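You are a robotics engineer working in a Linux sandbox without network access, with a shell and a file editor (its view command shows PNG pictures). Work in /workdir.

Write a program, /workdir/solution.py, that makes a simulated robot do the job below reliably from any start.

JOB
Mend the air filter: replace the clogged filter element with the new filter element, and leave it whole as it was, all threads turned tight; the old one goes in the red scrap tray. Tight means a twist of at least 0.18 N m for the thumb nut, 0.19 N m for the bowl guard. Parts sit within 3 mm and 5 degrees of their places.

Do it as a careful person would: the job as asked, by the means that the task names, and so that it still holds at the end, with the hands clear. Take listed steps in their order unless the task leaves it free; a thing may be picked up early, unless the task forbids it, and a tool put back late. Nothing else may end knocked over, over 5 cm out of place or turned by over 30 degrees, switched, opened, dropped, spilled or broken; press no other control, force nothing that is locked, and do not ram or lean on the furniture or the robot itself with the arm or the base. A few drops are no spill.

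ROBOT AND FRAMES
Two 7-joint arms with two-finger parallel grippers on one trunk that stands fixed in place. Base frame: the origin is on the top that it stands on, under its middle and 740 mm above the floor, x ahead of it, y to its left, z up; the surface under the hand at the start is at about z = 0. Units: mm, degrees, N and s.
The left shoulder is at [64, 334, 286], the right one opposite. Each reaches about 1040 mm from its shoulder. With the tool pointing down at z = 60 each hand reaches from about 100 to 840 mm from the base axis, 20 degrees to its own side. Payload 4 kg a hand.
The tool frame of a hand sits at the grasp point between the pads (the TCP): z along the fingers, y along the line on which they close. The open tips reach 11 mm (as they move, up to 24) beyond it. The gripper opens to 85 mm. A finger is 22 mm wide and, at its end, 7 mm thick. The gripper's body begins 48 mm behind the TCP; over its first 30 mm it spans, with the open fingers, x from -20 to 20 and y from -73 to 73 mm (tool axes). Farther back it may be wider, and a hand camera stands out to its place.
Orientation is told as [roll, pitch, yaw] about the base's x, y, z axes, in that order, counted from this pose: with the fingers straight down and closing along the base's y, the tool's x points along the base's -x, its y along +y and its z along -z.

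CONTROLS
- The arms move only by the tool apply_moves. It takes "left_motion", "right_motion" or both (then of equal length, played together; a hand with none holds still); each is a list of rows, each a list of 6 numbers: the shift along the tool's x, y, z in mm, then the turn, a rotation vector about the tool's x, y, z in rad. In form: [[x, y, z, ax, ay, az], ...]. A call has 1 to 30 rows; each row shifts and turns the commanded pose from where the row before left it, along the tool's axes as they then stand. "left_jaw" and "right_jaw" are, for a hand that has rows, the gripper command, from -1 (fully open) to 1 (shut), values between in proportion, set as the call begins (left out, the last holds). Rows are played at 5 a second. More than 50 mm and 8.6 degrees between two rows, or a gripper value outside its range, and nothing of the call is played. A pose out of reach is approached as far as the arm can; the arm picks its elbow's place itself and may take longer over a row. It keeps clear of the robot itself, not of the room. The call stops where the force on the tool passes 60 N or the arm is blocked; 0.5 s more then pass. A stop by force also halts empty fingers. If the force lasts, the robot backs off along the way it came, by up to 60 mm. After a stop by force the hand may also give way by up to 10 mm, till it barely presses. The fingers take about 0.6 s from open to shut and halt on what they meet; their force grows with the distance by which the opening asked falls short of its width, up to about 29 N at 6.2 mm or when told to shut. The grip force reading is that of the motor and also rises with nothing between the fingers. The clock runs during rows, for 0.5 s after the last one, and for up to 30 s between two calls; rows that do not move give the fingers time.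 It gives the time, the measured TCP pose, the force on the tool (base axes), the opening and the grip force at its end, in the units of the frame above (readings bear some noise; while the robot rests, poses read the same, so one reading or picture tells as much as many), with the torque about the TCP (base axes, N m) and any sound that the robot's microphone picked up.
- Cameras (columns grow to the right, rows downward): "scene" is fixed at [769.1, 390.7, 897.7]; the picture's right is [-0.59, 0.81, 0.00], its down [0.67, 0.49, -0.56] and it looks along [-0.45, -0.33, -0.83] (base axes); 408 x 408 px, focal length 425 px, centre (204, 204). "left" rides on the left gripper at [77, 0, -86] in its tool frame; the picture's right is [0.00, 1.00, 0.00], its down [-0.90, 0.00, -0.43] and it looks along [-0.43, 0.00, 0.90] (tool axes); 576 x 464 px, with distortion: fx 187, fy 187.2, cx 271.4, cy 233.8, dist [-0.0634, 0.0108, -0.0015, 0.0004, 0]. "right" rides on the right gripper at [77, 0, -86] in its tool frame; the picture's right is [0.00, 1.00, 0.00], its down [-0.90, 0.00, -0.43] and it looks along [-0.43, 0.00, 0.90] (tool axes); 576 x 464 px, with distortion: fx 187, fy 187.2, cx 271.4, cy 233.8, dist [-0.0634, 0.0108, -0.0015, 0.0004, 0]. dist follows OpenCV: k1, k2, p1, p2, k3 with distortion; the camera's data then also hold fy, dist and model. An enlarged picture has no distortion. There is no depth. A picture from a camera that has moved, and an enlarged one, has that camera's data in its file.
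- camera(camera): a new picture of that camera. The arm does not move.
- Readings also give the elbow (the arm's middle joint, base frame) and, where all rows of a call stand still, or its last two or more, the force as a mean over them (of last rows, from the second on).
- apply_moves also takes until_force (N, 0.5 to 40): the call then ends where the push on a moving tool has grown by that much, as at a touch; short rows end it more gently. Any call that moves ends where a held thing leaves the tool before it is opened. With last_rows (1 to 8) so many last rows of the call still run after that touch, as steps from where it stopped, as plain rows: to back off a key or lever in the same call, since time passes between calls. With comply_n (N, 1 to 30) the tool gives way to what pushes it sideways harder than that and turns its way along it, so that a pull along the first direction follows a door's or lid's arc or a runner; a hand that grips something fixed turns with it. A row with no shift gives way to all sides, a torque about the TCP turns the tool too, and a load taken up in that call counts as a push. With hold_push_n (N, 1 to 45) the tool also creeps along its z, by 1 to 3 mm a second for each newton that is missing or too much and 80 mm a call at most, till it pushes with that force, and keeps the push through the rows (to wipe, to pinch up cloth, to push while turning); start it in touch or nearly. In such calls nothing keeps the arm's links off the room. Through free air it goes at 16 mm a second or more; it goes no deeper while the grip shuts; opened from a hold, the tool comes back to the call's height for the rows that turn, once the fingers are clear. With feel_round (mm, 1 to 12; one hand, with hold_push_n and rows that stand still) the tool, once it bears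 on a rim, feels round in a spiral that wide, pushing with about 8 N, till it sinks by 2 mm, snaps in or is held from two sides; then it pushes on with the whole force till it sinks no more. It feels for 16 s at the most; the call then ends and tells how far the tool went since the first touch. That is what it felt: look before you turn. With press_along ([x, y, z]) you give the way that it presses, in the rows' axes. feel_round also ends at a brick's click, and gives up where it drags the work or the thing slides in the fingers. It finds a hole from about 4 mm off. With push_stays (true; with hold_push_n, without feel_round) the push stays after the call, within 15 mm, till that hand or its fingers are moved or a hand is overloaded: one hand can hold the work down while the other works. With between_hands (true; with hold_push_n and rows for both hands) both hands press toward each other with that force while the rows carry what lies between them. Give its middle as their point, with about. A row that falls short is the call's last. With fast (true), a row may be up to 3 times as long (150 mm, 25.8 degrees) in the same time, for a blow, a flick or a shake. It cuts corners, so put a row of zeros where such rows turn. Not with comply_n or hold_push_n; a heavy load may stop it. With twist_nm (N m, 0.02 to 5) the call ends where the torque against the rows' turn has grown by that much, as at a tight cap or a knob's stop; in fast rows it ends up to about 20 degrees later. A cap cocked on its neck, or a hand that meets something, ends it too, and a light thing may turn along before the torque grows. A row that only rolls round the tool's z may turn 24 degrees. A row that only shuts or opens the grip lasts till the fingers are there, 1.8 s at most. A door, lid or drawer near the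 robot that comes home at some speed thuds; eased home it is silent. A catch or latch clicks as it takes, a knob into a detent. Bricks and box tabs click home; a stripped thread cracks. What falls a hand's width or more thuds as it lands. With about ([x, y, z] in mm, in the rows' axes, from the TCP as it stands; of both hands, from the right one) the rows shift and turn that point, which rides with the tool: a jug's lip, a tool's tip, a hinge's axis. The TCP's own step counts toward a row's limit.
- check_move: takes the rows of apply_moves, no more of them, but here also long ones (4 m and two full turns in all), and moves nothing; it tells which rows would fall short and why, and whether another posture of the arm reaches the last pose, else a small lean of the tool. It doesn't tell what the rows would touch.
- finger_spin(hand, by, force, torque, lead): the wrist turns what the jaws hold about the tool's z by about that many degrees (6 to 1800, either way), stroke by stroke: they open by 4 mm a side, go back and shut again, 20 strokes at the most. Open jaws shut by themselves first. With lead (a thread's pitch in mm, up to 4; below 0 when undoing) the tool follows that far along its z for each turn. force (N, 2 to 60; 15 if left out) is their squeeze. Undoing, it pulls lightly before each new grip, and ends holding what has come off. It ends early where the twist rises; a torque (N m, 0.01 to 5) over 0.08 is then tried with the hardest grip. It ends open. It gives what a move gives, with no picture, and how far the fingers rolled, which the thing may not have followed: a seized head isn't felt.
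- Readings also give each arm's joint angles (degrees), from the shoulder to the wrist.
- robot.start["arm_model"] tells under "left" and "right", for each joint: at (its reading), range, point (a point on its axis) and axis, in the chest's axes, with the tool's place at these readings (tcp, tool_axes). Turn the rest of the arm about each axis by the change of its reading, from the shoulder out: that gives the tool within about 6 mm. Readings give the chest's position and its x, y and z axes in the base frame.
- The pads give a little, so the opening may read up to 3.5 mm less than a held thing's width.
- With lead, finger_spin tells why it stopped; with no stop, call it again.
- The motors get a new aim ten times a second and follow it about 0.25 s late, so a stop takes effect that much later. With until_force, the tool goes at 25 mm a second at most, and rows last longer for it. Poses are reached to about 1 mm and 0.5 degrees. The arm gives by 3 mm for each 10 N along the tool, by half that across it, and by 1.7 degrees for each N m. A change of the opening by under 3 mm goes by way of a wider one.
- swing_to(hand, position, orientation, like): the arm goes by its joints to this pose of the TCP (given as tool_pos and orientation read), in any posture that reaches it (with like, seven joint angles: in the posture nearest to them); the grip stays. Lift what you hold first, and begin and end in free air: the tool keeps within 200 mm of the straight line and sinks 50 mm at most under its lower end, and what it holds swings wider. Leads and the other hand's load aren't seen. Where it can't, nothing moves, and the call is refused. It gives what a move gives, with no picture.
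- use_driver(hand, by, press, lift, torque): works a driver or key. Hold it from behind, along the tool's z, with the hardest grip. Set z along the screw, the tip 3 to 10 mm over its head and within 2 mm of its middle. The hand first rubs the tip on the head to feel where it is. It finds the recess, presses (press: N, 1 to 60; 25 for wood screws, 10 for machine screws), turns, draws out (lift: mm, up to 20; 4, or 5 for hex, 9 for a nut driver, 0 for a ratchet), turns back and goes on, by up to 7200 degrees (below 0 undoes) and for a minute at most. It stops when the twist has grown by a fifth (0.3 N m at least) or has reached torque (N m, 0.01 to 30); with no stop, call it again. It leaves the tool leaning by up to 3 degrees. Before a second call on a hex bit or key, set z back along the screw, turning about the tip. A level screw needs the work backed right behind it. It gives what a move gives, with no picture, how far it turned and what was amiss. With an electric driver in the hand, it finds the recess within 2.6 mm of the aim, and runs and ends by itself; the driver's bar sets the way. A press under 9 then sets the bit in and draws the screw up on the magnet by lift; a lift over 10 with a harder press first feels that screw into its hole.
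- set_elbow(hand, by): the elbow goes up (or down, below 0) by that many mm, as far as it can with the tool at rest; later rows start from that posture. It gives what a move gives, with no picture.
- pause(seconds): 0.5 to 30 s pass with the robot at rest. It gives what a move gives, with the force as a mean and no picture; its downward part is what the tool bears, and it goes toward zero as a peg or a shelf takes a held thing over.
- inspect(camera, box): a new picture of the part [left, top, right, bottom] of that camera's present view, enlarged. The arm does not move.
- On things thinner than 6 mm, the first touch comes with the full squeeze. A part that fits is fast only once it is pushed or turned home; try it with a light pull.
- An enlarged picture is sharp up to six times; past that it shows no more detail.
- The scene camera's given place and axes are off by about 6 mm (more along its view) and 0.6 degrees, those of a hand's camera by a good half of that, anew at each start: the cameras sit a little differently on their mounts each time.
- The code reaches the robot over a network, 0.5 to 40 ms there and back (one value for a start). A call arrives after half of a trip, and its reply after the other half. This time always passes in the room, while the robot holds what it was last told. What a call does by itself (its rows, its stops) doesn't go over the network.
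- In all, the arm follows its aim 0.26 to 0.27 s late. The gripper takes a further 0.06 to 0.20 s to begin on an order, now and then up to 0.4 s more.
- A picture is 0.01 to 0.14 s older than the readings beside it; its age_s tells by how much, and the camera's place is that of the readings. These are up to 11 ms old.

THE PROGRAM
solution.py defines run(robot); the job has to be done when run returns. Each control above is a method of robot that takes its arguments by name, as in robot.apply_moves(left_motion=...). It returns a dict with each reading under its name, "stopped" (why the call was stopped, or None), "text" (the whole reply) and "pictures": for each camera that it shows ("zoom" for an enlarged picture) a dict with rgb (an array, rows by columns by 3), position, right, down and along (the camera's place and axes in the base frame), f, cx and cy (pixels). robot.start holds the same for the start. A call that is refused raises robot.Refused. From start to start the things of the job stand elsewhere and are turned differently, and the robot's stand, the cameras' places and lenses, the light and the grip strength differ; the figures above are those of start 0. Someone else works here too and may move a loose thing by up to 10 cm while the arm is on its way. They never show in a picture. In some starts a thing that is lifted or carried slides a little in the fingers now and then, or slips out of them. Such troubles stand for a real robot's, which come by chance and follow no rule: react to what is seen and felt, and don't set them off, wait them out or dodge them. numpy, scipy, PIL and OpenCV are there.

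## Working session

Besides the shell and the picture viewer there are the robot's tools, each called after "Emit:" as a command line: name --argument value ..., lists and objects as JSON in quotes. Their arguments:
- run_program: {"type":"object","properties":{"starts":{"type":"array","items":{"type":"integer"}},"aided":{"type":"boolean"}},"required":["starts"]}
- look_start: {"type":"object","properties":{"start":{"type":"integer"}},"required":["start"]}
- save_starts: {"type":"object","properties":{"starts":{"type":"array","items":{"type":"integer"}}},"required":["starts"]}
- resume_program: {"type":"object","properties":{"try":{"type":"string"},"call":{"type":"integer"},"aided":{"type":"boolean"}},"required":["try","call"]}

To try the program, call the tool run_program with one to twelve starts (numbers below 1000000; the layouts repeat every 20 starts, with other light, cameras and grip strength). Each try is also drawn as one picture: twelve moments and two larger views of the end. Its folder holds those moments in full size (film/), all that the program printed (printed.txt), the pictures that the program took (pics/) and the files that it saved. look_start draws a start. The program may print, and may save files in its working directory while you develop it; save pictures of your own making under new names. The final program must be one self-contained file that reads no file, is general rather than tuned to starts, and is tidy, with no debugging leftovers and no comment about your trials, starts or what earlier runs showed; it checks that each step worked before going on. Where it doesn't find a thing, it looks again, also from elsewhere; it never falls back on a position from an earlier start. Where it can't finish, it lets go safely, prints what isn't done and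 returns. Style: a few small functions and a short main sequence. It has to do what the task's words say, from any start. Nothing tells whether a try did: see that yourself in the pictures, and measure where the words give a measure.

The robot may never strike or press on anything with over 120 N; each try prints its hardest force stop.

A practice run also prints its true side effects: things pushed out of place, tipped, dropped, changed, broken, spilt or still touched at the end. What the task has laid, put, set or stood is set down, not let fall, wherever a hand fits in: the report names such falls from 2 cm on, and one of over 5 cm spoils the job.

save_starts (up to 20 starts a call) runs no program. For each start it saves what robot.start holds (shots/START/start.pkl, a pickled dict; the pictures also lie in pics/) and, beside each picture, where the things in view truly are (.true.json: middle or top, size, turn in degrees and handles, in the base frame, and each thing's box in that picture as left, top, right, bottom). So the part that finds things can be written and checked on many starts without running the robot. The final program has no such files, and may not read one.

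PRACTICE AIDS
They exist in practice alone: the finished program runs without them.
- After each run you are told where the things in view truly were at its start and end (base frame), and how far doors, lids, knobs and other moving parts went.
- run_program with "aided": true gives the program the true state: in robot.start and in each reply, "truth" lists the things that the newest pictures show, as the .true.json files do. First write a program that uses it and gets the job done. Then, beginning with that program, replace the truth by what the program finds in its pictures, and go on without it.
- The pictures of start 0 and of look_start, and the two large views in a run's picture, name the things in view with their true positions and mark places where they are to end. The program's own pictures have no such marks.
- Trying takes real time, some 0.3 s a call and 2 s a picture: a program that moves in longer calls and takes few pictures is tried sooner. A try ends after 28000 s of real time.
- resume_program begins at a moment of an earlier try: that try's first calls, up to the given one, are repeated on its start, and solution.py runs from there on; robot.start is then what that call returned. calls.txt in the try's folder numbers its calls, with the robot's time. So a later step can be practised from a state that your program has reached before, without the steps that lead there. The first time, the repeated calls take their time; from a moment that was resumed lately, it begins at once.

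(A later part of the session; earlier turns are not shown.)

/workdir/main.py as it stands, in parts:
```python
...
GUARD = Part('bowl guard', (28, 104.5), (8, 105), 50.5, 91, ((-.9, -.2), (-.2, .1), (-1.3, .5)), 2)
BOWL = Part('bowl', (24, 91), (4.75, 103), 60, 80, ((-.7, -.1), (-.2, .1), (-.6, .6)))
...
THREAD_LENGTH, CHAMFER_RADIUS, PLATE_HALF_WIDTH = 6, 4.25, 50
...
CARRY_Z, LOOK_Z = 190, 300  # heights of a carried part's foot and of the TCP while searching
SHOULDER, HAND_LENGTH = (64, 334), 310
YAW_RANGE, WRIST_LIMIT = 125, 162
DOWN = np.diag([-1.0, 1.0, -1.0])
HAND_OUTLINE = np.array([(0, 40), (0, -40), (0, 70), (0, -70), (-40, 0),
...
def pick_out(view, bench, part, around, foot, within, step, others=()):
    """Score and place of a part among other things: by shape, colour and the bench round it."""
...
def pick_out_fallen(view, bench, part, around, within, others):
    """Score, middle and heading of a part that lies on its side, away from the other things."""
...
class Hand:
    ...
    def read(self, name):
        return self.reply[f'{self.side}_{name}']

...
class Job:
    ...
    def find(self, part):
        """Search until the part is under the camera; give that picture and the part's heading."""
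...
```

```bash
cd /workdir; sed -n 330,900p main.py
```

```text
        """The lean along the outward yaw that keeps the wrist within the arm's reach."""
        reach = distance(spot, self.shoulder)
        beyond = 0 if 255 < reach < 640 else reach - np.clip(reach, 270, 620)
        return np.degrees(np.arcsin(np.clip(beyond / HAND_LENGTH, -0.5, 0.7)))

    def play(self, path, jaw=None, rest=0, **options):
        """Go through the poses in one call; tell whether it ended at a touch or a twist."""
        aim, axes, rows = self.aim, self.aim_axes, []
        for pose in path:
            turn = Rotation.from_matrix(axes.T @ tool_axes(*pose[3:])).as_rotvec()
            if abs(turn[2]) > np.radians(8.2):
                turn[:2] = 0
            rows.append([*map(float, axes.T @ (pose - aim)[:3]), *map(float, turn)])
            aim, axes = np.array(pose), axes @ Rotation.from_rotvec(turn).as_matrix()
        arguments = {f'{self.side}_motion': rows + [[0.0] * 6] * rest}
        if jaw is not None:
            arguments[f'{self.side}_jaw'] = 1 - 2 * min(jaw, 85) / 85
        yaw, wrist = self.aim[3], self.wrist
        self.reply = self.robot.apply_moves(**arguments, **options)
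        self.aim, self.aim_axes = aim, axes
        return self.take_stock(yaw - self.sign * (self.wrist - wrist), options)

    def take_stock(self, yaw, options):
        """Bring the aim in line with how a call ended, and make sure of the load."""
        stop, pushed = self.reply['stopped'] or '', 'hold_push_n' in options
        pose = self.pose_near(yaw if stop else self.aim[3])
        _, _, height_miss, yaw_miss, _ = abs(pose - self.aim)
        failed = (any(words in stop for words in ('limit', 'blocked'))
                  or distance(pose, self.aim) > 12
                  or not stop and (yaw_miss > 6 or height_miss > 12 and not pushed))
        if failed or 'measured' in stop:
            self.aim, self.aim_axes = pose, self.axes
        elif stop or pushed:
            turned = pose[3] - self.aim[3] if 'twist_nm' in options and stop else 0
            self.aim[2:4] = pose[2], self.aim[3] + turned
            self.aim_axes = tool_axes(turned) @ DOWN @ self.aim_axes
        if self.load:
            self.places[self.load] = pose[:2]
            if 'left the tool' in stop or not self.holds(self.load):
                name, self.load = self.load.name, None
                raise Trouble(f'the {name} slipped out of the fingers')
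        require(not failed, stop or 'a pose is out of reach')
        return bool(stop)

    def holds(self, part):
        return -5 < self.read('opening') - 2 * part.rim[0] < 3.5

    def rise_to(self, z):
        """Go straight up or down through free air, eased at both ends."""
        count = int(abs(z - self.aim[2]) / 30) + 1
        shares = (1 - np.cos(np.linspace(0, np.pi, count + 1)[1:])) / 2
        self.play(self.aim + np.outer(shares, [0, 0, z - self.aim[2], 0, 0]))

    def swing(self, goal):
        """Go to a pose by the joints, elbow up: a twisted arm would run into its stops."""
        if abs(self.read('joint angles')[2]) > 30:
            self.reply = self.robot.set_elbow(hand=self.side, by=300)
        x, y, z, yaw, lean = map(float, goal)
        outward = float(self.outward_yaw(goal))
        self.reply = self.robot.swing_to(
            hand=self.side, position=[x, y, z], orientation=[0, lean, (yaw + 180) % 360 - 180],
            like=[180 - self.sign * outward, 10, 0, 100, 0, 70, self.sign * (outward - yaw)])
        self.aim, self.aim_axes = np.array(goal), tool_axes(yaw, lean)
        self.take_stock(self.outward_yaw(self.place) - self.sign * self.wrist, {})

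    def travel(self, spot, z, yaw=None, lean=0, jaw=None):
        """Up over everything on the bench, across to the spot in short legs and down to z."""
        clear = CARRY_Z + (self.load.grip if self.load else 25)
        if yaw is None:
            yaw = np.clip(self.aim[3], *self.yaw_range(spot))
        goal = np.r_[spot, max(z, clear), yaw, lean]
        if np.linalg.norm(np.delete(goal - self.aim, 2)) > 5 or z >= clear:
            if self.aim[2] < clear - 3:
                self.rise_to(clear)
            legs = int(max(distance(goal, self.aim) / 200, abs(lean - self.aim[4]) / 30)) + 1
            for pose in np.linspace(self.aim, goal, legs + 1)[1:]:
                self.swing(pose)
        if z < clear:
            require(not self.feel_to(spot, z, 6, jaw), 'something is in the way')

    def settle(self, spot, z, within=0.6):
        """Trim away what the joints' friction leaves of a move."""
        for _ in range(6):
            error = np.r_[spot, z] - self.place
            if max(np.linalg.norm(error[:2]), abs(error[2]) / 1.5) < within:
                return
            self.play([self.aim + [*(0.7 * error), 0, 0]])

    def feel_to(self, spot, z, force, jaw=None):
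        """Go slowly up or down; tell whether something stopped the hand on the way."""
        goal = np.r_[spot, z, self.aim[3:]]
        count = min(int(abs(z - self.aim[2]) / 4.5) + 1, 30)
        return self.play(np.linspace(self.aim, goal, count + 1)[1:], jaw, until_force=force)

    def roll(self, angle, climb=0, step=23, **options):
        """Turn about the fingers' axis; give the angle that it went."""
        start = self.aim.copy()
        count = min(int(abs(angle) / step) + 1, 30)
        self.play(np.linspace(start, start + [0, 0, climb, angle, 0], count + 1)[1:], **options)
        return self.aim[3] - start[3]

    def grasp(self, part, standing_lean=0):
        """Shut the fingers; tell whether they have the part."""
        self.play([], jaw=0, rest=1)
        if self.holds(part):
            self.load, self.standing_lean = part, standing_lean
        else:
            self.release(part)
        return self.load is part

    def release(self, part, gap=16):
        self.load = None
        self.play([], jaw=2 * part.rim[0] + gap, rest=1)

    def look(self):
        return View(self.robot.camera(camera=self.side)['pictures'][self.side], self.mount)

    def zoom(self, spot, z, half):
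        """An enlarged picture of a level square."""
        corners = (grid(spot, half, z, half) - self.place) @ self.axes @ DOWN
        u, v = self.finder.pixels(corners)
        height, width = self.finder.picture['rgb'].shape[:2]
        box = np.clip([u.min(), v.min(), u.max(), v.max()],
                      [0, 0, 40, 40], [width - 41, height - 41, width - 1, height - 1])
        reply = self.robot.inspect(camera=self.side, box=[int(edge) for edge in box])
        return View(reply['pictures']['zoom'], self.mount)

    def look_down(self, spot, z=LOOK_Z):
        """Bring the camera as nearly over the spot as the arm reaches."""
        reach = distance(spot, self.shoulder)
        over = np.clip(reach + self.camera_seat['position'][0], 220, 600) / reach
        self.travel(self.shoulder + (spot - self.shoulder) * over, z, self.outward_yaw(spot))

    def load_offset(self):
        """Where the top of the load shows from the TCP, or None if it is far from there."""
        part = self.load
        view = self.zoom(self.place, self.place[2] - part.grip + part.core[1], part.rim[0] + 8)
        view = View({**view.picture, **self.camera_seat}, self.mount)
        score, offset = sight(view, part, (0, 0), -part.grip, within=7)
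        return offset if score > 0.3 else None


# ---------------------------------------------------------------- the job

class Job:
    """The working hand, the filter's axis, where each part is and how far it is unscrewed."""

    def __init__(self, robot):
        self.troubles = Trouble, robot.Refused
        self.hands = [Hand(robot, side) for side in ('left', 'right')]
        self.hand, self.undone = self.hands[0], Counter()
        self.places = self.bench = self.axis = self.tray = None

    def get_ready(self):
        """Find the filter, give the job to the hand on its side and move the other one away."""
        for x in (300, 450, None):
            views = [hand.look() for hand in self.hands]
            benches = [bench_tint(view) for view in views]
            score, self.axis = best(pick_out(view, bench, GUARD, (420, 0), GUARD.seat, 300, 1.5)
                                    for view, bench in zip(views, benches))
            if score > 0.3:
                break
            require(x, 'the filter is not to be seen')
            for hand in self.hands:
                hand.travel(np.array([x, hand.sign * 170]), 400)
        worker = int(self.axis[1] < 0)
        self.hand, self.bench, idle = self.hands[worker], benches[worker], self.hands[1 - worker]
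        idle.travel(np.array([350, idle.sign * 300]), 440)
        self.places = self.hand.places
        self.places.update(dict.fromkeys((*COVERS, OLD), self.axis))
        self.places[NEW] = best(pick_out(view, bench, NEW, (420, 0), 0, 400, 1.5)
                                for view, bench in zip(views, benches))[1]
        trays = [pick_out_tray(view, bench) for view, bench in zip(views, benches)]
        self.tray = next(spot for spot in (*trays, self.axis) if spot is not None)

    def calibrate(self):
        """Look at the guard from several sides to learn the filter's axis and the camera's seat."""
        hand, top, sightings = self.hand, GUARD.seat + GUARD.core[1], []

        def take_in(view, within, step, slack):
            score, point = sight_scaled(view, GUARD, self.axis, GUARD.seat, within, step, slack)
            require(score > 0.35, 'the top of the guard is not to be made out')
            return view, point

        hand.look_down(self.axis)
        for turn, height in ((None, None), (240, 45), (120, 45), (0, 45), (0, 0)):
            if turn is not None:
                hand.travel(self.axis, top + height, hand.yaw_range(self.axis)[0] + turn, jaw=85)
            sightings.append(take_in(hand.zoom(self.axis, top, 45), 18, 0.4, 0.12))
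            hand.mount, self.axis, _ = fit_mount(sightings, top)
        sightings = [take_in(View(view.picture, hand.mount), 3, 0.15, 0.045)
                     for view, _ in sightings]
        hand.mount, self.axis, misfit = fit_mount(sightings, top)
        require(misfit < 1, 'the views of the guard do not agree')

    def room(self, view, around, half, part):
        """A function that tells how much bare bench there is round points, but for the part."""
        step = 3
        points = grid(around, half, 0, step)
        bare = ndimage.median_filter(is_bench(view.tints(points) - self.bench), 5)
        if not self.hand.load:
            bare |= distance(points, self.places[part]) < 1.5 * part.rim[0] + 15
        for other, place in self.places.items():
            if other is not part:
                bare &= distance(points, place) > other.rim[0] + 10
        depth = ndimage.distance_transform_edt(bare) - ndimage.distance_transform_edt(~bare)
        return lambda at: step * ndimage.map_coordinates(
            depth, np.moveaxis((at - points[0, 0, :2])[..., ::-1] / step, -1, 0),
            order=1, mode='nearest')

    def crowding(self, room, spot, yaw):
        """How near fingers and camera come to other things at a yaw; a long roll counts too."""
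        gaps = room(spot + HAND_OUTLINE @ tool_axes(yaw)[:2, :2].T)
        return (np.maximum(40 - gaps, 0) ** 2).sum() + abs(yaw - self.hand.aim[3]) / 2

    def roomiest_yaw(self, room, spot):
        yaws = np.linspace(*self.hand.yaw_range(spot), 36)[1:-1]
        return min(yaws, key=lambda yaw: self.crowding(room, spot, yaw))

    def viewpoints(self, first):
        """The given spot, then spots all over the bench, the nearest first."""
        spots = [np.array([x, self.axis[1] + self.hand.sign * y])
                 for x in (150, 350, 550, 750) for y in (-50, 180)]
        return [first, *sorted(spots, key=lambda spot: distance(spot, first))]

    def spot_part(self, view, part, around):
        """Score, place and heading of a part on the bench; no heading if it stands."""
        stack, plate = (self.axis, BOWL.rim[0]), (self.axis, PLATE_HALF_WIDTH)
        standing = (*pick_out(view, self.bench, part, around, 0, 160, 0.7, [stack]), None)
        if standing[0] > 0.55:
            return standing
        others = [(at, other.rim[0]) for other, at in self.places.items() if other is not part]
        fallen = pick_out_fallen(view, self.bench, part, around, 160, [plate, *others])
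        needed = 0.85 if part is NEW else 0.7  # a corner of white paper must not pass for it
        return fallen if fallen[0] > needed else standing

    def find(self, part):
        """Search until the part is under the camera; give that picture and the part's heading."""
        for spot in self.viewpoints(self.places[part]):
            for _ in range(3):
                self.hand.look_down(spot)
                view = self.hand.zoom(spot, 0, 185)
                score, seen, heading = self.spot_part(view, part, spot)
                if score < 0.45:
                    break
                if distance(seen, spot) < 25 and score > 0.55:
                    self.places[part] = seen
                    return view, heading
                spot = seen
        raise Trouble(f'the {part.name} is not to be seen')

    def stand_up(self, part, facings):
        """Grip a fallen part at the first of these yaws that has the camera at its top end,
        tip it upright and park it."""
        hand, middle, (radius, length) = self.hand, self.places[part], part.rim
        for facing in facings:
            yaw = np.clip(facing, *hand.yaw_range(middle, WRIST_LIMIT))
            along = tool_axes(facing)[:2, 0]
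            end = middle + along * (part.core[1] - length / 2)
            hand.travel(end, radius + 45, yaw, jaw=2 * radius + 20)
            if sight_end(hand.zoom(end, radius, radius + 10), part, end, along) > 0.32:
                hand.travel(middle + along * max(length / 2 - 21, 0), max(radius + 11, 27), yaw)
                require(hand.grasp(part, standing_lean=75 if length > 2 * radius else 50),
                        f'the fingers missed the fallen {part.name}')
                return self.park()
        raise Trouble(f'the top of the fallen {part.name} is not to be made out')

    def turn_over(self, part):
        """Grip the load afresh leaning back, then tip it forward till it falls over.
        If it stays on its side, tip it further the same way round."""
        hand, back = self.hand, -40
        self.park(leaning=True)
        hand.travel(self.places[part], part.core[1] + 45, lean=back)
        self.close_on(part, back)
        hand.standing_lean = 70
        self.park()
        _, heading = self.find(part)
        if heading is not None:
            self.stand_up(part, [heading - 90 + hand.sign * 90])

    def make_ready(self, part):
        """Find a part, move taller parts away from it and stand it up; give the room round it."""
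        for _ in range(4):
            view, heading = self.find(part)
            spot = self.places[part]
            room, outward = self.room(view, spot, 150, part), self.hand.outward_yaw(spot)
            near = [tall for tall in (GUARD, BOWL) if tall.rim[1] > part.rim[1]
                    and not self.on_filter(tall) and distance(self.places[tall], spot) < 100]
            if near:
                self.take_off(near[0])
            elif heading is not None:
                facings = outward + (heading - outward + np.array([0, 180])) % 360 - 180
                self.stand_up(part, sorted(facings, key=partial(self.crowding, room, spot)))
            else:
                return room
        raise Trouble(f'the {part.name} does not stand free')

    def close_on(self, part, lean):
        """Go down to a part and grip it; give how far it sits from the TCP along the tool's x."""
        hand, spot = self.hand, self.places[part]
        aim, z = spot - 10 * hand.aim_axes[:2, 2], part.grip + min(abs(lean) / 10, 2)
        require(not hand.feel_to(aim, z + 1, 6), f'the way to the {part.name} is barred')
        hand.settle(aim, z)
        offset = (spot - hand.place[:2]) @ hand.axes[:2, 0]
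        require(hand.grasp(part, lean), f'the fingers missed the {part.name}')
        return offset

    def pick_up(self, part):
        """Take a part from the bench, top up and with the hand upright; give its offset."""
        hand, room = self.hand, self.make_ready(part)
        spot = self.places[part]
        lean = hand.lean_for(spot)
        yaw = hand.outward_yaw(spot) if lean else self.roomiest_yaw(room, spot)
        hand.travel(spot, part.core[1] + 45, yaw, lean, jaw=2 * part.rim[0] + 26)
        view = hand.zoom(spot, part.core[1], part.rim[0] + 15)
        score, spot = sight(view, part, spot, 0, within=12)
        require(score > 0.35, f'the {part.name} is no longer where it was')
        self.places[part] = spot
        offset = self.close_on(part, lean)
        if lean:
            self.park()
            return self.pick_up(part)
        if is_upturned(view, part, spot):
            self.turn_over(part)
            raise Trouble(f'the {part.name} lay upside down and was turned over')
        return offset

    def set_down(self, spot, floor, lean=0):
        """Lower the load until it stands, let go and rise."""
        hand, part = self.hand, self.hand.load
        hand.travel(spot, floor + part.grip + 40, lean=lean)
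        require(hand.feel_to(spot, floor + 12, 3), f'the {part.name} did not come to stand')
        hand.release(part, gap=24)
        hand.rise_to(CARRY_Z + 25)

    def free_spot(self, room, leaning):
        """A bare patch on the hand's own side of the filter. A leaning hand lies towards the
        bench's edge, so it needs room there, and its wrist allows that only far from the robot."""
        hand = self.hand
        spots = np.mgrid[200:700:10, 0:400:10].reshape(2, -1).T * (1, hand.sign) + (0, self.axis[1])
        gaps, reach = np.minimum(room(spots), 85), distance(spots, hand.shoulder)
        gaps[(reach < 280) | (reach > 620)] = 0
        if leaning:
            gaps[reach < 480] = 0
            for other, back in product(self.places.keys() - {hand.load}, (60, 120, 180)):
                behind = spots + (0, hand.sign * back)
                gaps = np.minimum(gaps, distance(behind, self.places[other]) - 60)
        choice = (gaps - distance(spots, self.axis) / 10).argmax()
        require(gaps[choice] > 40, f'there is no free place for the {hand.load.name}')
        return spots[choice]

    def park(self, leaning=False):
        """Stand the load on the bench; if asked, where a leaning hand can get at it."""
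        hand, lean = self.hand, self.hand.standing_lean
        lookout, height = self.axis + [0, hand.sign * 100], CARRY_Z + hand.load.grip
        hand.travel(lookout, height, np.clip(hand.sign * 270, *hand.yaw_range(lookout)))
        room = self.room(hand.look(), lookout, 360, hand.load)
        spot = self.free_spot(room, leaning or lean)
        sideways = hand.sign * (90 if lean > 0 else 270)
        yaw = sideways if leaning or lean else self.roomiest_yaw(room, spot)
        hand.travel(spot, height, yaw)
        self.set_down(spot, 0, lean)

    def find_tray(self):
        """Search the bench until the tray is under the camera; give that picture."""
        for spot in self.viewpoints(self.tray):
            for _ in range(3):
                self.hand.look_down(spot, CARRY_Z + OLD.grip)
                view = self.hand.look()
                seen = pick_out_tray(view, self.bench)
                if seen is None:
                    break
                if distance(seen, spot) < 25:
                    self.tray = seen
                    return view
                spot = seen
        raise Trouble('the scrap tray is not to be seen')

    def in_tray(self, part):
        view = self.find_tray()
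        return shows_in_tray(view, self.bench, part, self.tray) > 0.3

    def grip_height(self, part, turn=0):
        """The TCP's height for a part on the filter, once it is undone by a further turn."""
        rise = (self.undone[part] + turn) * part.pitch / 360
        return part.seat + part.grip + np.clip(rise, 0, THREAD_LENGTH)

    def regrip(self, part, way):
        """Let go, roll one way as far as the wrist allows and grip the part where it now is."""
        hand, z = self.hand, self.grip_height(part)
        hand.release(part, gap=14)
        hand.roll(way * hand.spare_roll(way), z - hand.aim[2])
        hand.settle(self.axis, z, within=1)
        require(hand.grasp(part), f'the fingers lost the {part.name}')

    def stroke(self, part, angle, **options):
        """Turn a part along its thread by the angle at most; above 0 undoes it."""
        hand, way = self.hand, np.sign(angle)
        if hand.spare_roll(way) < min(abs(angle), 60):
            self.regrip(part, -way)
        angle = way * min(abs(angle), hand.spare_roll(way))
        climb = self.grip_height(part, angle) - self.grip_height(part)
        self.undone[part] += hand.roll(angle, climb, **options)

    def is_fast(self):
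        """Pull lightly to tell whether the thread holds the load."""
        return self.hand.feel_to(self.hand.aim[:2], self.hand.aim[2] + 12, 6)

    def unscrew(self, part):
        whole = 360 * THREAD_LENGTH / part.pitch
        self.stroke(part, 12, step=3)
        for _ in range(25):
            if self.undone[part] > whole and not self.is_fast():
                return
            self.stroke(part, max(whole + 40 - self.undone[part], 120))
        raise Trouble(f'the {part.name} does not come off')

    def catch_thread(self, part):
        """Press the part lightly on its thread and turn it until it holds."""
        self.undone[part] = 360 * THREAD_LENGTH / part.pitch
        self.stroke(part, -90, hold_push_n=4, twist_nm=0.2)
        self.regrip(part, 1)
        self.stroke(part, -250, hold_push_n=4, twist_nm=0.2)
        require(self.is_fast(), f'the thread of the {part.name} did not catch')
        self.regrip(part, 1)

    def screw_tight(self, part):
        """Run the part down its thread, then tighten it in small steps, feeling the twist."""
        twist, firm_steps, runs_from = 0, 0, np.inf
        while twist < 1.7 * TIGHT and firm_steps < 3:
            require(self.undone[part] > -720, f'the {part.name} does not get tight')
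            if 40 < self.undone[part] <= runs_from:
                self.stroke(part, 35 - self.undone[part], twist_nm=0.2)
                resisted = self.hand.reply['stopped']
            else:
                self.stroke(part, -3 if twist > 0.08 else -7, rest=2)
                twist = self.hand.read('torque')[2]
                firm_steps += twist > TIGHT
                resisted = twist > 0.12
            if resisted:
                runs_from = self.undone[part] - 15
        require(self.undone[part] < 300, f'the {part.name} jammed on its thread')

    def pull_off(self, part):
        """Grip a part on the filter, undo it and lift it clear; tell whether it was there."""
        hand, z = self.hand, self.grip_height(part)
        yaw = hand.yaw_range(self.axis)[0] if part.pitch else None
        hand.travel(self.axis, z + 40, yaw, jaw=2 * part.rim[0] + 20)
        require(not hand.feel_to(self.axis, z + 1, 6), f'the way to the {part.name} is barred')
        hand.settle(self.axis, z)
        if not hand.grasp(part):
            return False
        if part.pitch:
            self.unscrew(part)
        stuck = hand.feel_to(self.axis, CARRY_Z + part.grip, 15)
        require(not stuck, f'the {part.name} sticks on the filter')
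        return True

    def lower_on(self, part, offset):
        """Bring the load over the filter, see that it has not slid, and lower it to its rest."""
        hand, as_gripped = self.hand, self.hand.load_offset()
        require(as_gripped is not None and distance(as_gripped, (0, 0)) < 4,
                f'the {part.name} sits badly in the fingers')
        yaw = np.clip(hand.aim[3], *hand.yaw_range(self.axis) + (100, 0))
        spot = self.axis - offset * tool_axes(yaw)[:2, 0]
        above = (BOWL_TOP if part is GUARD else STUD_TOP) + 8 + part.grip
        hand.travel(spot, CARRY_Z + part.grip, yaw)
        now = hand.load_offset()
        require(now is not None and distance(now, as_gripped) < 0.7,
                f'the {part.name} slid in the fingers')
        hand.rise_to(above)
        hand.settle(spot, above)
        rest = part.seat + part.grip + THREAD_LENGTH * bool(part.pitch)
        hand.feel_to(spot, rest - 6, 5)
        if part is NUT and hand.place[2] < rest - 2.5:  # its faces look alike; only one catches
            hand.feel_to(spot, above, 10)
            self.turn_over(part)
            raise Trouble(f'the {part.name} slid over its thread and was turned over')
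        for _ in range(3):
            if hand.place[2] > rest + 1.5:
                hand.play([], rest=2, hold_push_n=5, feel_round=3)
        require(abs(hand.place[2] - rest) < 2, f'the {part.name} does not go down to its place')

    def on_filter(self, part):
        return distance(self.places[part], self.axis) < 25

    def take(self, part):
        """Get a part into the hand, from the filter or from where it fell."""
        if not (self.on_filter(part) and self.pull_off(part)):
            self.pick_up(part)

    def take_off(self, part):
        self.take(part)
        self.park()

    def scrap(self, part):
        """Stand a part in the middle of the tray, unless it has already fallen in."""
        if self.on_filter(part) or not self.in_tray(part):
            self.take(part)
            self.find_tray()
            self.set_down(self.tray, TRAY_FLOOR)
            require(self.in_tray(part), f'the {part.name} is not in the tray')

    def put_on(self, part):
        """Fetch a part, seat it on the filter and tighten it if it has a thread."""
        if self.on_filter(part):
            self.take_off(part)
        self.lower_on(part, self.pick_up(part))
        if part.pitch:
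            self.catch_thread(part)
            self.screw_tight(part)
        self.hand.release(part)
        self.hand.rise_to(CARRY_Z + 25)

    def recover(self):
        """Get the hand empty and clear after a step went wrong."""
        hand, part = self.hand, self.hand.load
        if part:
            try:
                if not hand.feel_to(hand.aim[:2], CARRY_Z + part.grip, 10):
                    self.park()
            except self.troubles as trouble:
                print(f'Could not park the {part.name}: {trouble}.')
        if hand.load:
            hand.feel_to(hand.aim[:2], 12, 3)
            hand.release(part)
        hand.rise_to(max(hand.aim[2], CARRY_Z + 25))

    def insist(self, step, *arguments, tries=8):
        """Do a step, starting it afresh whenever it goes wrong."""
        for left in reversed(range(tries)):
            try:
                return step(*arguments)
            except self.troubles as trouble:
                print(f'Trouble: {trouble}.')
                with suppress(*self.troubles):
                    self.recover()
                require(left, str(trouble))


def run(robot):
    job = Job(robot)
    steps = [*((f'take off the {part.name}', job.take_off, part) for part in COVERS),
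             (f'scrap the {OLD.name}', job.scrap, OLD),
             *((f'fit the {part.name}', job.put_on, part) for part in (NEW, *reversed(COVERS)))]
    try:
        job.insist(job.get_ready)
        job.insist(job.calibrate)
        while steps:
            job.insist(*steps[0][1:])
            del steps[0]
        job.hand.rise_to(LOOK_Z)
        print('The filter is mended.')
    except job.troubles as trouble:
        print(f'Stopped, as {trouble}. Not done: ' + ', '.join(step[0] for step in steps) + '.')
```

```bash
cd /workdir; cat absent.py; echo ------; cat drop3.py; echo ------; cat dbg.py; ls; ls runs 2>/dev/null | tail -5
```

```text
def run(robot):
    job = Job(robot); job.get_ready(); job.calibrate()
    job.find(NEW)
    for part in (GUARD, BOWL, NUT, BAFFLE, OLD):
        try:
            _, heading = job.find(part)
            print('FALSE', part.name, job.places[part].round(), heading)
            job.places[part] = job.axis
        except Trouble as t:
            if 'not to be seen' not in str(t): print(part.name, t)
------


NAMES = {'new element': 'new filter element', 'bowl': 'clear filter bowl', 'clogged element': 'clogged filter element'}
def truth(job, part):
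    for cam in (job.hand.side, 'scene'):
        for t in job.robot.camera(camera=cam).get('truth', []):
            if t['name'] == NAMES.get(part.name, part.name): return [int(c) for c in t['centre']], t.get('tilt')

def drop(job, part, rng):
    hand = job.hand
    job.take(part)
    spot, top, kind = hand.aim[:2].copy(), CARRY_Z + part.grip, rng.uniform()
    if kind < 0.35:
        hand.rise_to(rng.uniform(part.grip + 60, top))
    else:
        goal = job.axis + [0, hand.sign * 100 * (kind < 0.65)]
        hand.travel(spot + rng.uniform(0.1, 1) * (goal - spot), top)
    at = hand.place.round()
    try: hand.play([], jaw=2 * part.rim[0] + 6, rest=1)
    except Trouble: pass
    hand.load = None
    hand.rise_to(max(hand.aim[2], 260))
    job.robot.pause(seconds=3)
    print('DROP', part.name, 'at', at, '->', truth(job, part))

def run(robot):
    rng = np.random.default_rng(int(robot.start['pictures']['left']['rgb'].sum()) % 100000)
    job = Job(robot); job.robot = robot
    job.get_ready(); job.calibrate()
    job.insist(job.take_off, GUARD)
    try:
        job.insist(drop, job, GUARD, rng, tries=2)
        job.insist(job.put_on, GUARD, tries=3)
        print('  OK', truth(job, GUARD))
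    except Trouble as t:
        print('  LOST', t, truth(job, GUARD))
------


# ---- development logging
import time as _t, sys as _s, builtins as _b
_f = open('log.txt', 'w')
def _w(*a): _b.print(*a, file=_f, flush=True)
def print(*a): _w(*a); _b.print(*a)
class _Proxy:
    def __init__(s, robot): s._r = robot; s.start = robot.start; s.Refused = robot.Refused; s.n = 0; s.t0=_t.time()
    def __getattr__(s, name):
        def call(**kw):
            s.n += 1
            who = []; f = _s._getframe(1)
            while f and len(who) < 5 and f.f_code.co_name not in ('insist', 'run'):
                who.append(f.f_code.co_name); f = f.f_back
            r = getattr(s._r, name)(**kw)
            h = kw.get('camera') or kw.get('hand') or ('left' if 'left_motion' in kw else 'right')
            if name == 'apply_moves':
                aim = _s._getframe(1).f_locals.get('aim')
                _w(s.n, r['clock'], '/'.join(who[:0:-1]), len(kw[h + '_motion']), r[h + '_tool_pos'], 'e', np.round(np.array(r[h + '_tool_pos']) - aim[:3], 1).tolist(), r[h + '_orientation'], 'j7', r[h + '_joint angles'][6],
                      'F', r.get(h + '_mean force', r[h + '_ft_force']), 'M', r[h + '_torque'][2], 'el', r[h+'_elbow'][2], 'gf', r[h+'_grip_force'], 'op', r[h + '_opening'], (r['stopped'] or '').split('): ')[-1][:150],
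                      {k: v for k, v in r.items() if not k.startswith(('left', 'right', 'chest', 'clock', 'text', 'truth', 'pictures', 'stopped'))} or '')
            elif name in ('swing_to', 'set_elbow'): _w(s.n, r['clock'], name, '/'.join(who[::-1]), r[h + '_tool_pos'], r[h + '_orientation'], r[h + '_joint angles'], 'op', r[h + '_opening'], r['stopped'] or '')
            else: _w(s.n, name, '/'.join(who[::-1]), f'real {_t.time()-s.t0:.0f}')
            return r
        return call
def _log(fn):
    def g(*a, **k):
        r = fn(*a, **k)
        _w('   >', fn.__name__, [x.name for x in a if isinstance(x, Part)], [np.round(x, 2).tolist() for x in r] if isinstance(r, tuple) else r)
        return r
    return g
for _n in ('sight', 'sight_end', 'pick_out_fallen', 'pick_out', 'pick_out_tray', 'shows_in_tray', 'fit_mount', 'bench_tint'): globals()[_n] = _log(globals()[_n])
_run = run
def run(robot): _run(_Proxy(robot))
__pycache__
absent.py
bafset.pkl
bafset.py
brief.py
carry.py
cross.py
dbg.py
drop.py
drop2.py
drop3.py
ed.py
endfeat.py
ends.py
endset.pkl
endset.py
lay.py
lay2.py
lay3.py
lay4.py
lib0.py
lib1.py
lib2.py
loosen.py
main.py
off.py
old
pics
probe.py
psheet.py
ramp.py
ramp2.py
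recheck.py
runs
sheet.py
shots
solution.py
start0
t1.py
t2.py
t3.py
t4.py
tw.py
v
vis.py
060_start166
060_start168
060_start173
060_start176
060_start177
```

```bash
cd /workdir; cp main.py old/main_v11b.py; python - <<'E'
s=open('main.py').read()
old=s[s.index("        stack, plate = (self.axis, BOWL.rim[0])"):s.index("    def find(self, part):")]
new='''        stack, fixtures = (self.axis, BOWL.rim[0]), [(self.axis, PLATE_HALF_WIDTH), ROBOT_POST]
        standing = (*pick_out(view, self.bench, part, around, 0, 160, 0.7, [stack]), None)
        if standing[0] > 0.55:
            return standing
        others = [(at, other.rim[0]) for other, at in self.places.items() if other is not part]
        fallen = pick_out_fallen(view, self.bench, part, around, 160, fixtures + others)
        needed = 0.78 if part is GUARD else 0.82  # the bench shows through the guard's windows
        return fallen if fallen[0] > needed else standing

'''
s=s.replace(old,new)
s=s.replace("SHOULDER, HAND_LENGTH = (64, 334), 310\n","SHOULDER, HAND_LENGTH = (64, 334), 310\nROBOT_POST = (0, 0), 50     # place and radius\n")
open('main.py','w').write(s)
E
diff old/main_v11b.py main.py; awk 'length>100' main.py; python -c "import main"; cat main.py absent.py dbg.py > solution.py; ls runs | grep -E '^(059|060)'
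```

```text
35a36
> ROBOT_POST = (0, 0), 50     # place and radius
557c558
<         stack, plate = (self.axis, BOWL.rim[0]), (self.axis, PLATE_HALF_WIDTH)
---
>         stack, fixtures = (self.axis, BOWL.rim[0]), [(self.axis, PLATE_HALF_WIDTH), ROBOT_POST]
562,563c563,564
<         fallen = pick_out_fallen(view, self.bench, part, around, 160, [plate, *others])
<         needed = 0.85 if part is NEW else 0.7  # a corner of white paper must not pass for it
---
>         fallen = pick_out_fallen(view, self.bench, part, around, 160, fixtures + others)
>         needed = 0.78 if part is GUARD else 0.82  # the bench shows through the guard's windows
059_start160
059_start161
059_start162
059_start163
059_start165
059_start166
059_start168
059_start172
059_start175
059_start177
060_start160
060_start162
060_start163
060_start166
060_start168
060_start173
060_start176
060_start177
```

Emit:
run_program --starts '[160,163,166,173,176,177]'

```text
start 160: the program ran to its end; ended at 304 s after 156 calls; force stops 0; side effects: none; picture: runs/061_start160/film.png
truly, at the start (base frame, mm): swirl ring middle [360.0, 85.0, 71.0], turned 180.0 degrees; new filter element middle [592.0, 129.0, 20.0], turned -157.0 degrees; clear filter bowl middle [360.0, 85.0, 112.0], turned 180.0 degrees; bowl guard middle [360.0, 85.0, 103.0], turned 180.0 degrees; clogged filter element middle [360.0, 85.0, 96.0], turned 180.0 degrees; scrap top [125.0, 85.0, 4.0], turned 180.0 degrees; air filter leaflet middle [451.0, -183.0, 133.0], turned 173.0 degrees; red scrap tray middle [125.0, 85.0, 18.0], turned 180.0 degrees
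truly, at the end (base frame, mm): swirl ring middle [360.0, 85.0, 71.0], turned 180.0 degrees; new filter element middle [592.0, 129.0, 20.0], turned -157.0 degrees; clear filter bowl middle [360.0, 85.0, 112.0], turned 180.0 degrees; bowl guard middle [360.0, 85.0, 103.0], turned 180.0 degrees; clogged filter element middle [360.0, 85.0, 96.0], turned 180.0 degrees; scrap top [125.0, 85.0, 4.0], turned 180.0 degrees; air filter leaflet middle [451.0, -183.0, 133.0], turned 173.0 degrees

start 163: the program ran to its end; ended at 293 s after 146 calls; force stops 0; side effects: none; picture: runs/061_start163/film.png
truly, at the start (base frame, mm): swirl ring middle [390.0, -85.0, 71.0], turned 0.0 degrees; new filter element middle [238.0, -51.0, 20.0], turned 165.0 degrees; clear filter bowl middle [390.0, -85.0, 112.0], turned 0.0 degrees; bowl guard middle [390.0, -85.0, 103.0], turned 0.0 degrees; clogged filter element middle [390.0, -85.0, 96.0], turned 0.0 degrees; scrap top [625.0, -85.0, 4.0], turned 0.0 degrees; air filter leaflet middle [405.0, 122.0, 133.0], turned 0.0 degrees; red scrap tray middle [625.0, -85.0, 18.0], turned 0.0 degrees
truly, at the end (base frame, mm): new filter element middle [238.0, -51.0, 20.0], turned 165.0 degrees; clear filter bowl middle [390.0, -85.0, 112.0], turned 0.0 degrees; bowl guard middle [390.0, -85.0, 103.0], turned 0.0 degrees; scrap top [625.0, -85.0, 4.0], turned 0.0 degrees; red scrap tray middle [625.0, -85.0, 18.0], turned 0.0 degrees; air filter leaflet middle [405.0, 122.0, 133.0], turned 0.0 degrees

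start 166: the program ran to its end; ended at 276 s after 137 calls; force stops 0; side effects: none; picture: runs/061_start166/film.png
truly, at the start (base frame, mm): new filter element middle [630.0, 171.0, 20.0], turned -171.0 degrees; clear filter bowl middle [410.0, 85.0, 112.0], turned 180.0 degrees; bowl guard middle [410.0, 85.0, 103.0], turned 180.0 degrees; scrap top [175.0, 85.0, 4.0], turned 180.0 degrees; air filter leaflet middle [436.0, -215.0, 133.0], turned 164.0 degrees
truly, at the end (base frame, mm): swirl ring middle [410.0, 85.0, 71.0], turned 180.0 degrees; new filter element middle [630.0, 171.0, 20.0], turned -171.0 degrees; clear filter bowl middle [410.0, 85.0, 112.0], turned 180.0 degrees; bowl guard middle [410.0, 85.0, 103.0], turned 180.0 degrees; clogged filter element middle [410.0, 85.0, 96.0], turned 180.0 degrees; scrap top [175.0, 85.0, 4.0], turned 180.0 degrees; air filter leaflet middle [436.0, -215.0, 133.0], turned 164.0 degrees

start 173: the program ran to its end; ended at 312 s after 156 calls; force stops 0; side effects: none; picture: runs/061_start173/film.png
truly, at the start (base frame, mm): swirl ring middle [460.0, 85.0, 71.0], turned 180.0 degrees; new filter element middle [742.0, 31.0, 20.0], turned -35.0 degrees; clear filter bowl middle [460.0, 85.0, 112.0], turned 180.0 degrees; bowl guard middle [460.0, 85.0, 103.0], turned 180.0 degrees; scrap top [225.0, 85.0, 4.0], turned 180.0 degrees; air filter leaflet middle [383.0, -103.0, 133.0], turned 178.0 degrees; red scrap tray middle [225.0, 85.0, 18.0], turned 180.0 degrees
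truly, at the end (base frame, mm): swirl ring middle [460.0, 85.0, 71.0], turned 180.0 degrees; new filter element middle [742.0, 31.0, 20.0], turned -35.0 degrees; clear filter bowl middle [460.0, 85.0, 112.0], turned 180.0 degrees; bowl guard middle [460.0, 85.0, 103.0], turned 180.0 degrees; clogged filter element middle [460.0, 85.0, 96.0], turned 180.0 degrees; scrap top [225.0, 85.0, 4.0], turned 180.0 degrees; red scrap tray middle [225.0, 85.0, 18.0], turned 180.0 degrees; air filter leaflet middle [383.0, -103.0, 133.0], turned 178.0 degrees

start 176: the program ran to its end; ended at 277 s after 138 calls; force stops 0; side effects: none; picture: runs/061_start176/film.png
truly, at the start (base frame, mm): swirl ring middle [390.0, -85.0, 71.0], turned 0.0 degrees; new filter element middle [348.0, -224.0, 20.0], turned -32.0 degrees; clear filter bowl middle [390.0, -85.0, 112.0], turned 0.0 degrees; bowl guard middle [390.0, -85.0, 103.0], turned 0.0 degrees; clogged filter element middle [390.0, -85.0, 96.0], turned 0.0 degrees; scrap top [625.0, -85.0, 4.0], turned 0.0 degrees; air filter leaflet middle [337.0, 106.0, 133.0], turned 3.0 degrees; red scrap tray middle [625.0, -85.0, 18.0], turned 0.0 degrees
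truly, at the end (base frame, mm): new filter element middle [348.0, -224.0, 20.0], turned -32.0 degrees; clear filter bowl middle [390.0, -85.0, 112.0], turned 0.0 degrees; bowl guard middle [390.0, -85.0, 103.0], turned 0.0 degrees; scrap top [625.0, -85.0, 4.0], turned 0.0 degrees; red scrap tray middle [625.0, -85.0, 18.0], turned 0.0 degrees; air filter leaflet middle [337.0, 106.0, 133.0], turned 3.0 degrees

start 177: the program ran to its end; ended at 267 s after 132 calls; force stops 0; side effects: none; picture: runs/061_start177/film.png
truly, at the start (base frame, mm): new filter element middle [312.0, 10.0, 20.0], turned 176.0 degrees; clear filter bowl middle [390.0, -85.0, 112.0], turned 0.0 degrees; bowl guard middle [390.0, -85.0, 103.0], turned 0.0 degrees; clogged filter element middle [390.0, -85.0, 96.0], turned 0.0 degrees; scrap top [625.0, -85.0, 4.0], turned 0.0 degrees; air filter leaflet middle [527.0, 242.0, 133.0], turned 7.0 degrees
truly, at the end (base frame, mm): new filter element middle [312.0, 10.0, 20.0], turned 176.0 degrees; clear filter bowl middle [390.0, -85.0, 112.0], turned 0.0 degrees; bowl guard middle [390.0, -85.0, 103.0], turned 0.0 degrees; clogged filter element middle [390.0, -85.0, 96.0], turned 0.0 degrees; scrap top [625.0, -85.0, 4.0], turned 0.0 degrees; red scrap tray middle [625.0, -85.0, 18.0], turned 0.0 degrees; air filter leaflet middle [527.0, 242.0, 133.0], turned 7.0 degrees
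```

```bash
cd /workdir; cp main.py solution.py; for d in runs/061_*; do echo "== $d: $(cat $d/printed.txt | tr '\n' ' ')"; grep 'pick_out_fallen' $d/log.txt | sed -E "s/.*\['([a-z ]+)'\] \[([0-9.-]+).*/\1 \2/" | awk '{v=$NF; $NF=""; if(v>m[$0])m[$0]=v} END{for(k in m) printf "%s%s; ", k, m[k]; print ""}'; done
```

```text
== runs/061_start160: 
bowl 0.75; baffle disc ; thumb nut 0.08; clogged element 0.52; bowl guard 0.75; 
== runs/061_start163: 
bowl 0.77; baffle disc ; thumb nut 0.08; clogged element 0.4; bowl guard 0.77; 
== runs/061_start166: 
bowl 0.74; baffle disc ; thumb nut 0.07; clogged element 0.73; bowl guard 0.76; 
== runs/061_start173: 
bowl 0.76; baffle disc 0.58; thumb nut 0.57; clogged element 0.32; bowl guard 0.76; 
== runs/061_start176: 
bowl 0.75; baffle disc 0.58; thumb nut 0.16; clogged element 0.74; bowl guard 0.8; 
== runs/061_start177: 
bowl 0.71; baffle disc ; thumb nut 0.06; clogged element 0.73; bowl guard 0.73; 
```

```bash
cd /workdir; grep -A3 -B1 "pick_out_fallen \['bowl guard'\] \[0.\(8\|7[89]\)" runs/061_start176/log.txt | cut -c1-200; diff main.py solution.py && echo clean
```

```text
   > pick_out ['bowl guard'] [0.19, [151.24, -343.85]]
   > pick_out_fallen ['bowl guard'] [0.8, [272.33, -269.72], 90]
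41 94.1 swing_to find/look_down/travel/swing [274.7, -269.1, 299.5] [0.0, 0.1, -163.0] [9.6, -10.7, -4.6, 117.3, -1.0, 73.2, 3.1] op 85.0 
42 inspect find/zoom real 174
   > pick_out ['bowl guard'] [0.26, [341.63, -118.56]]
clean
```

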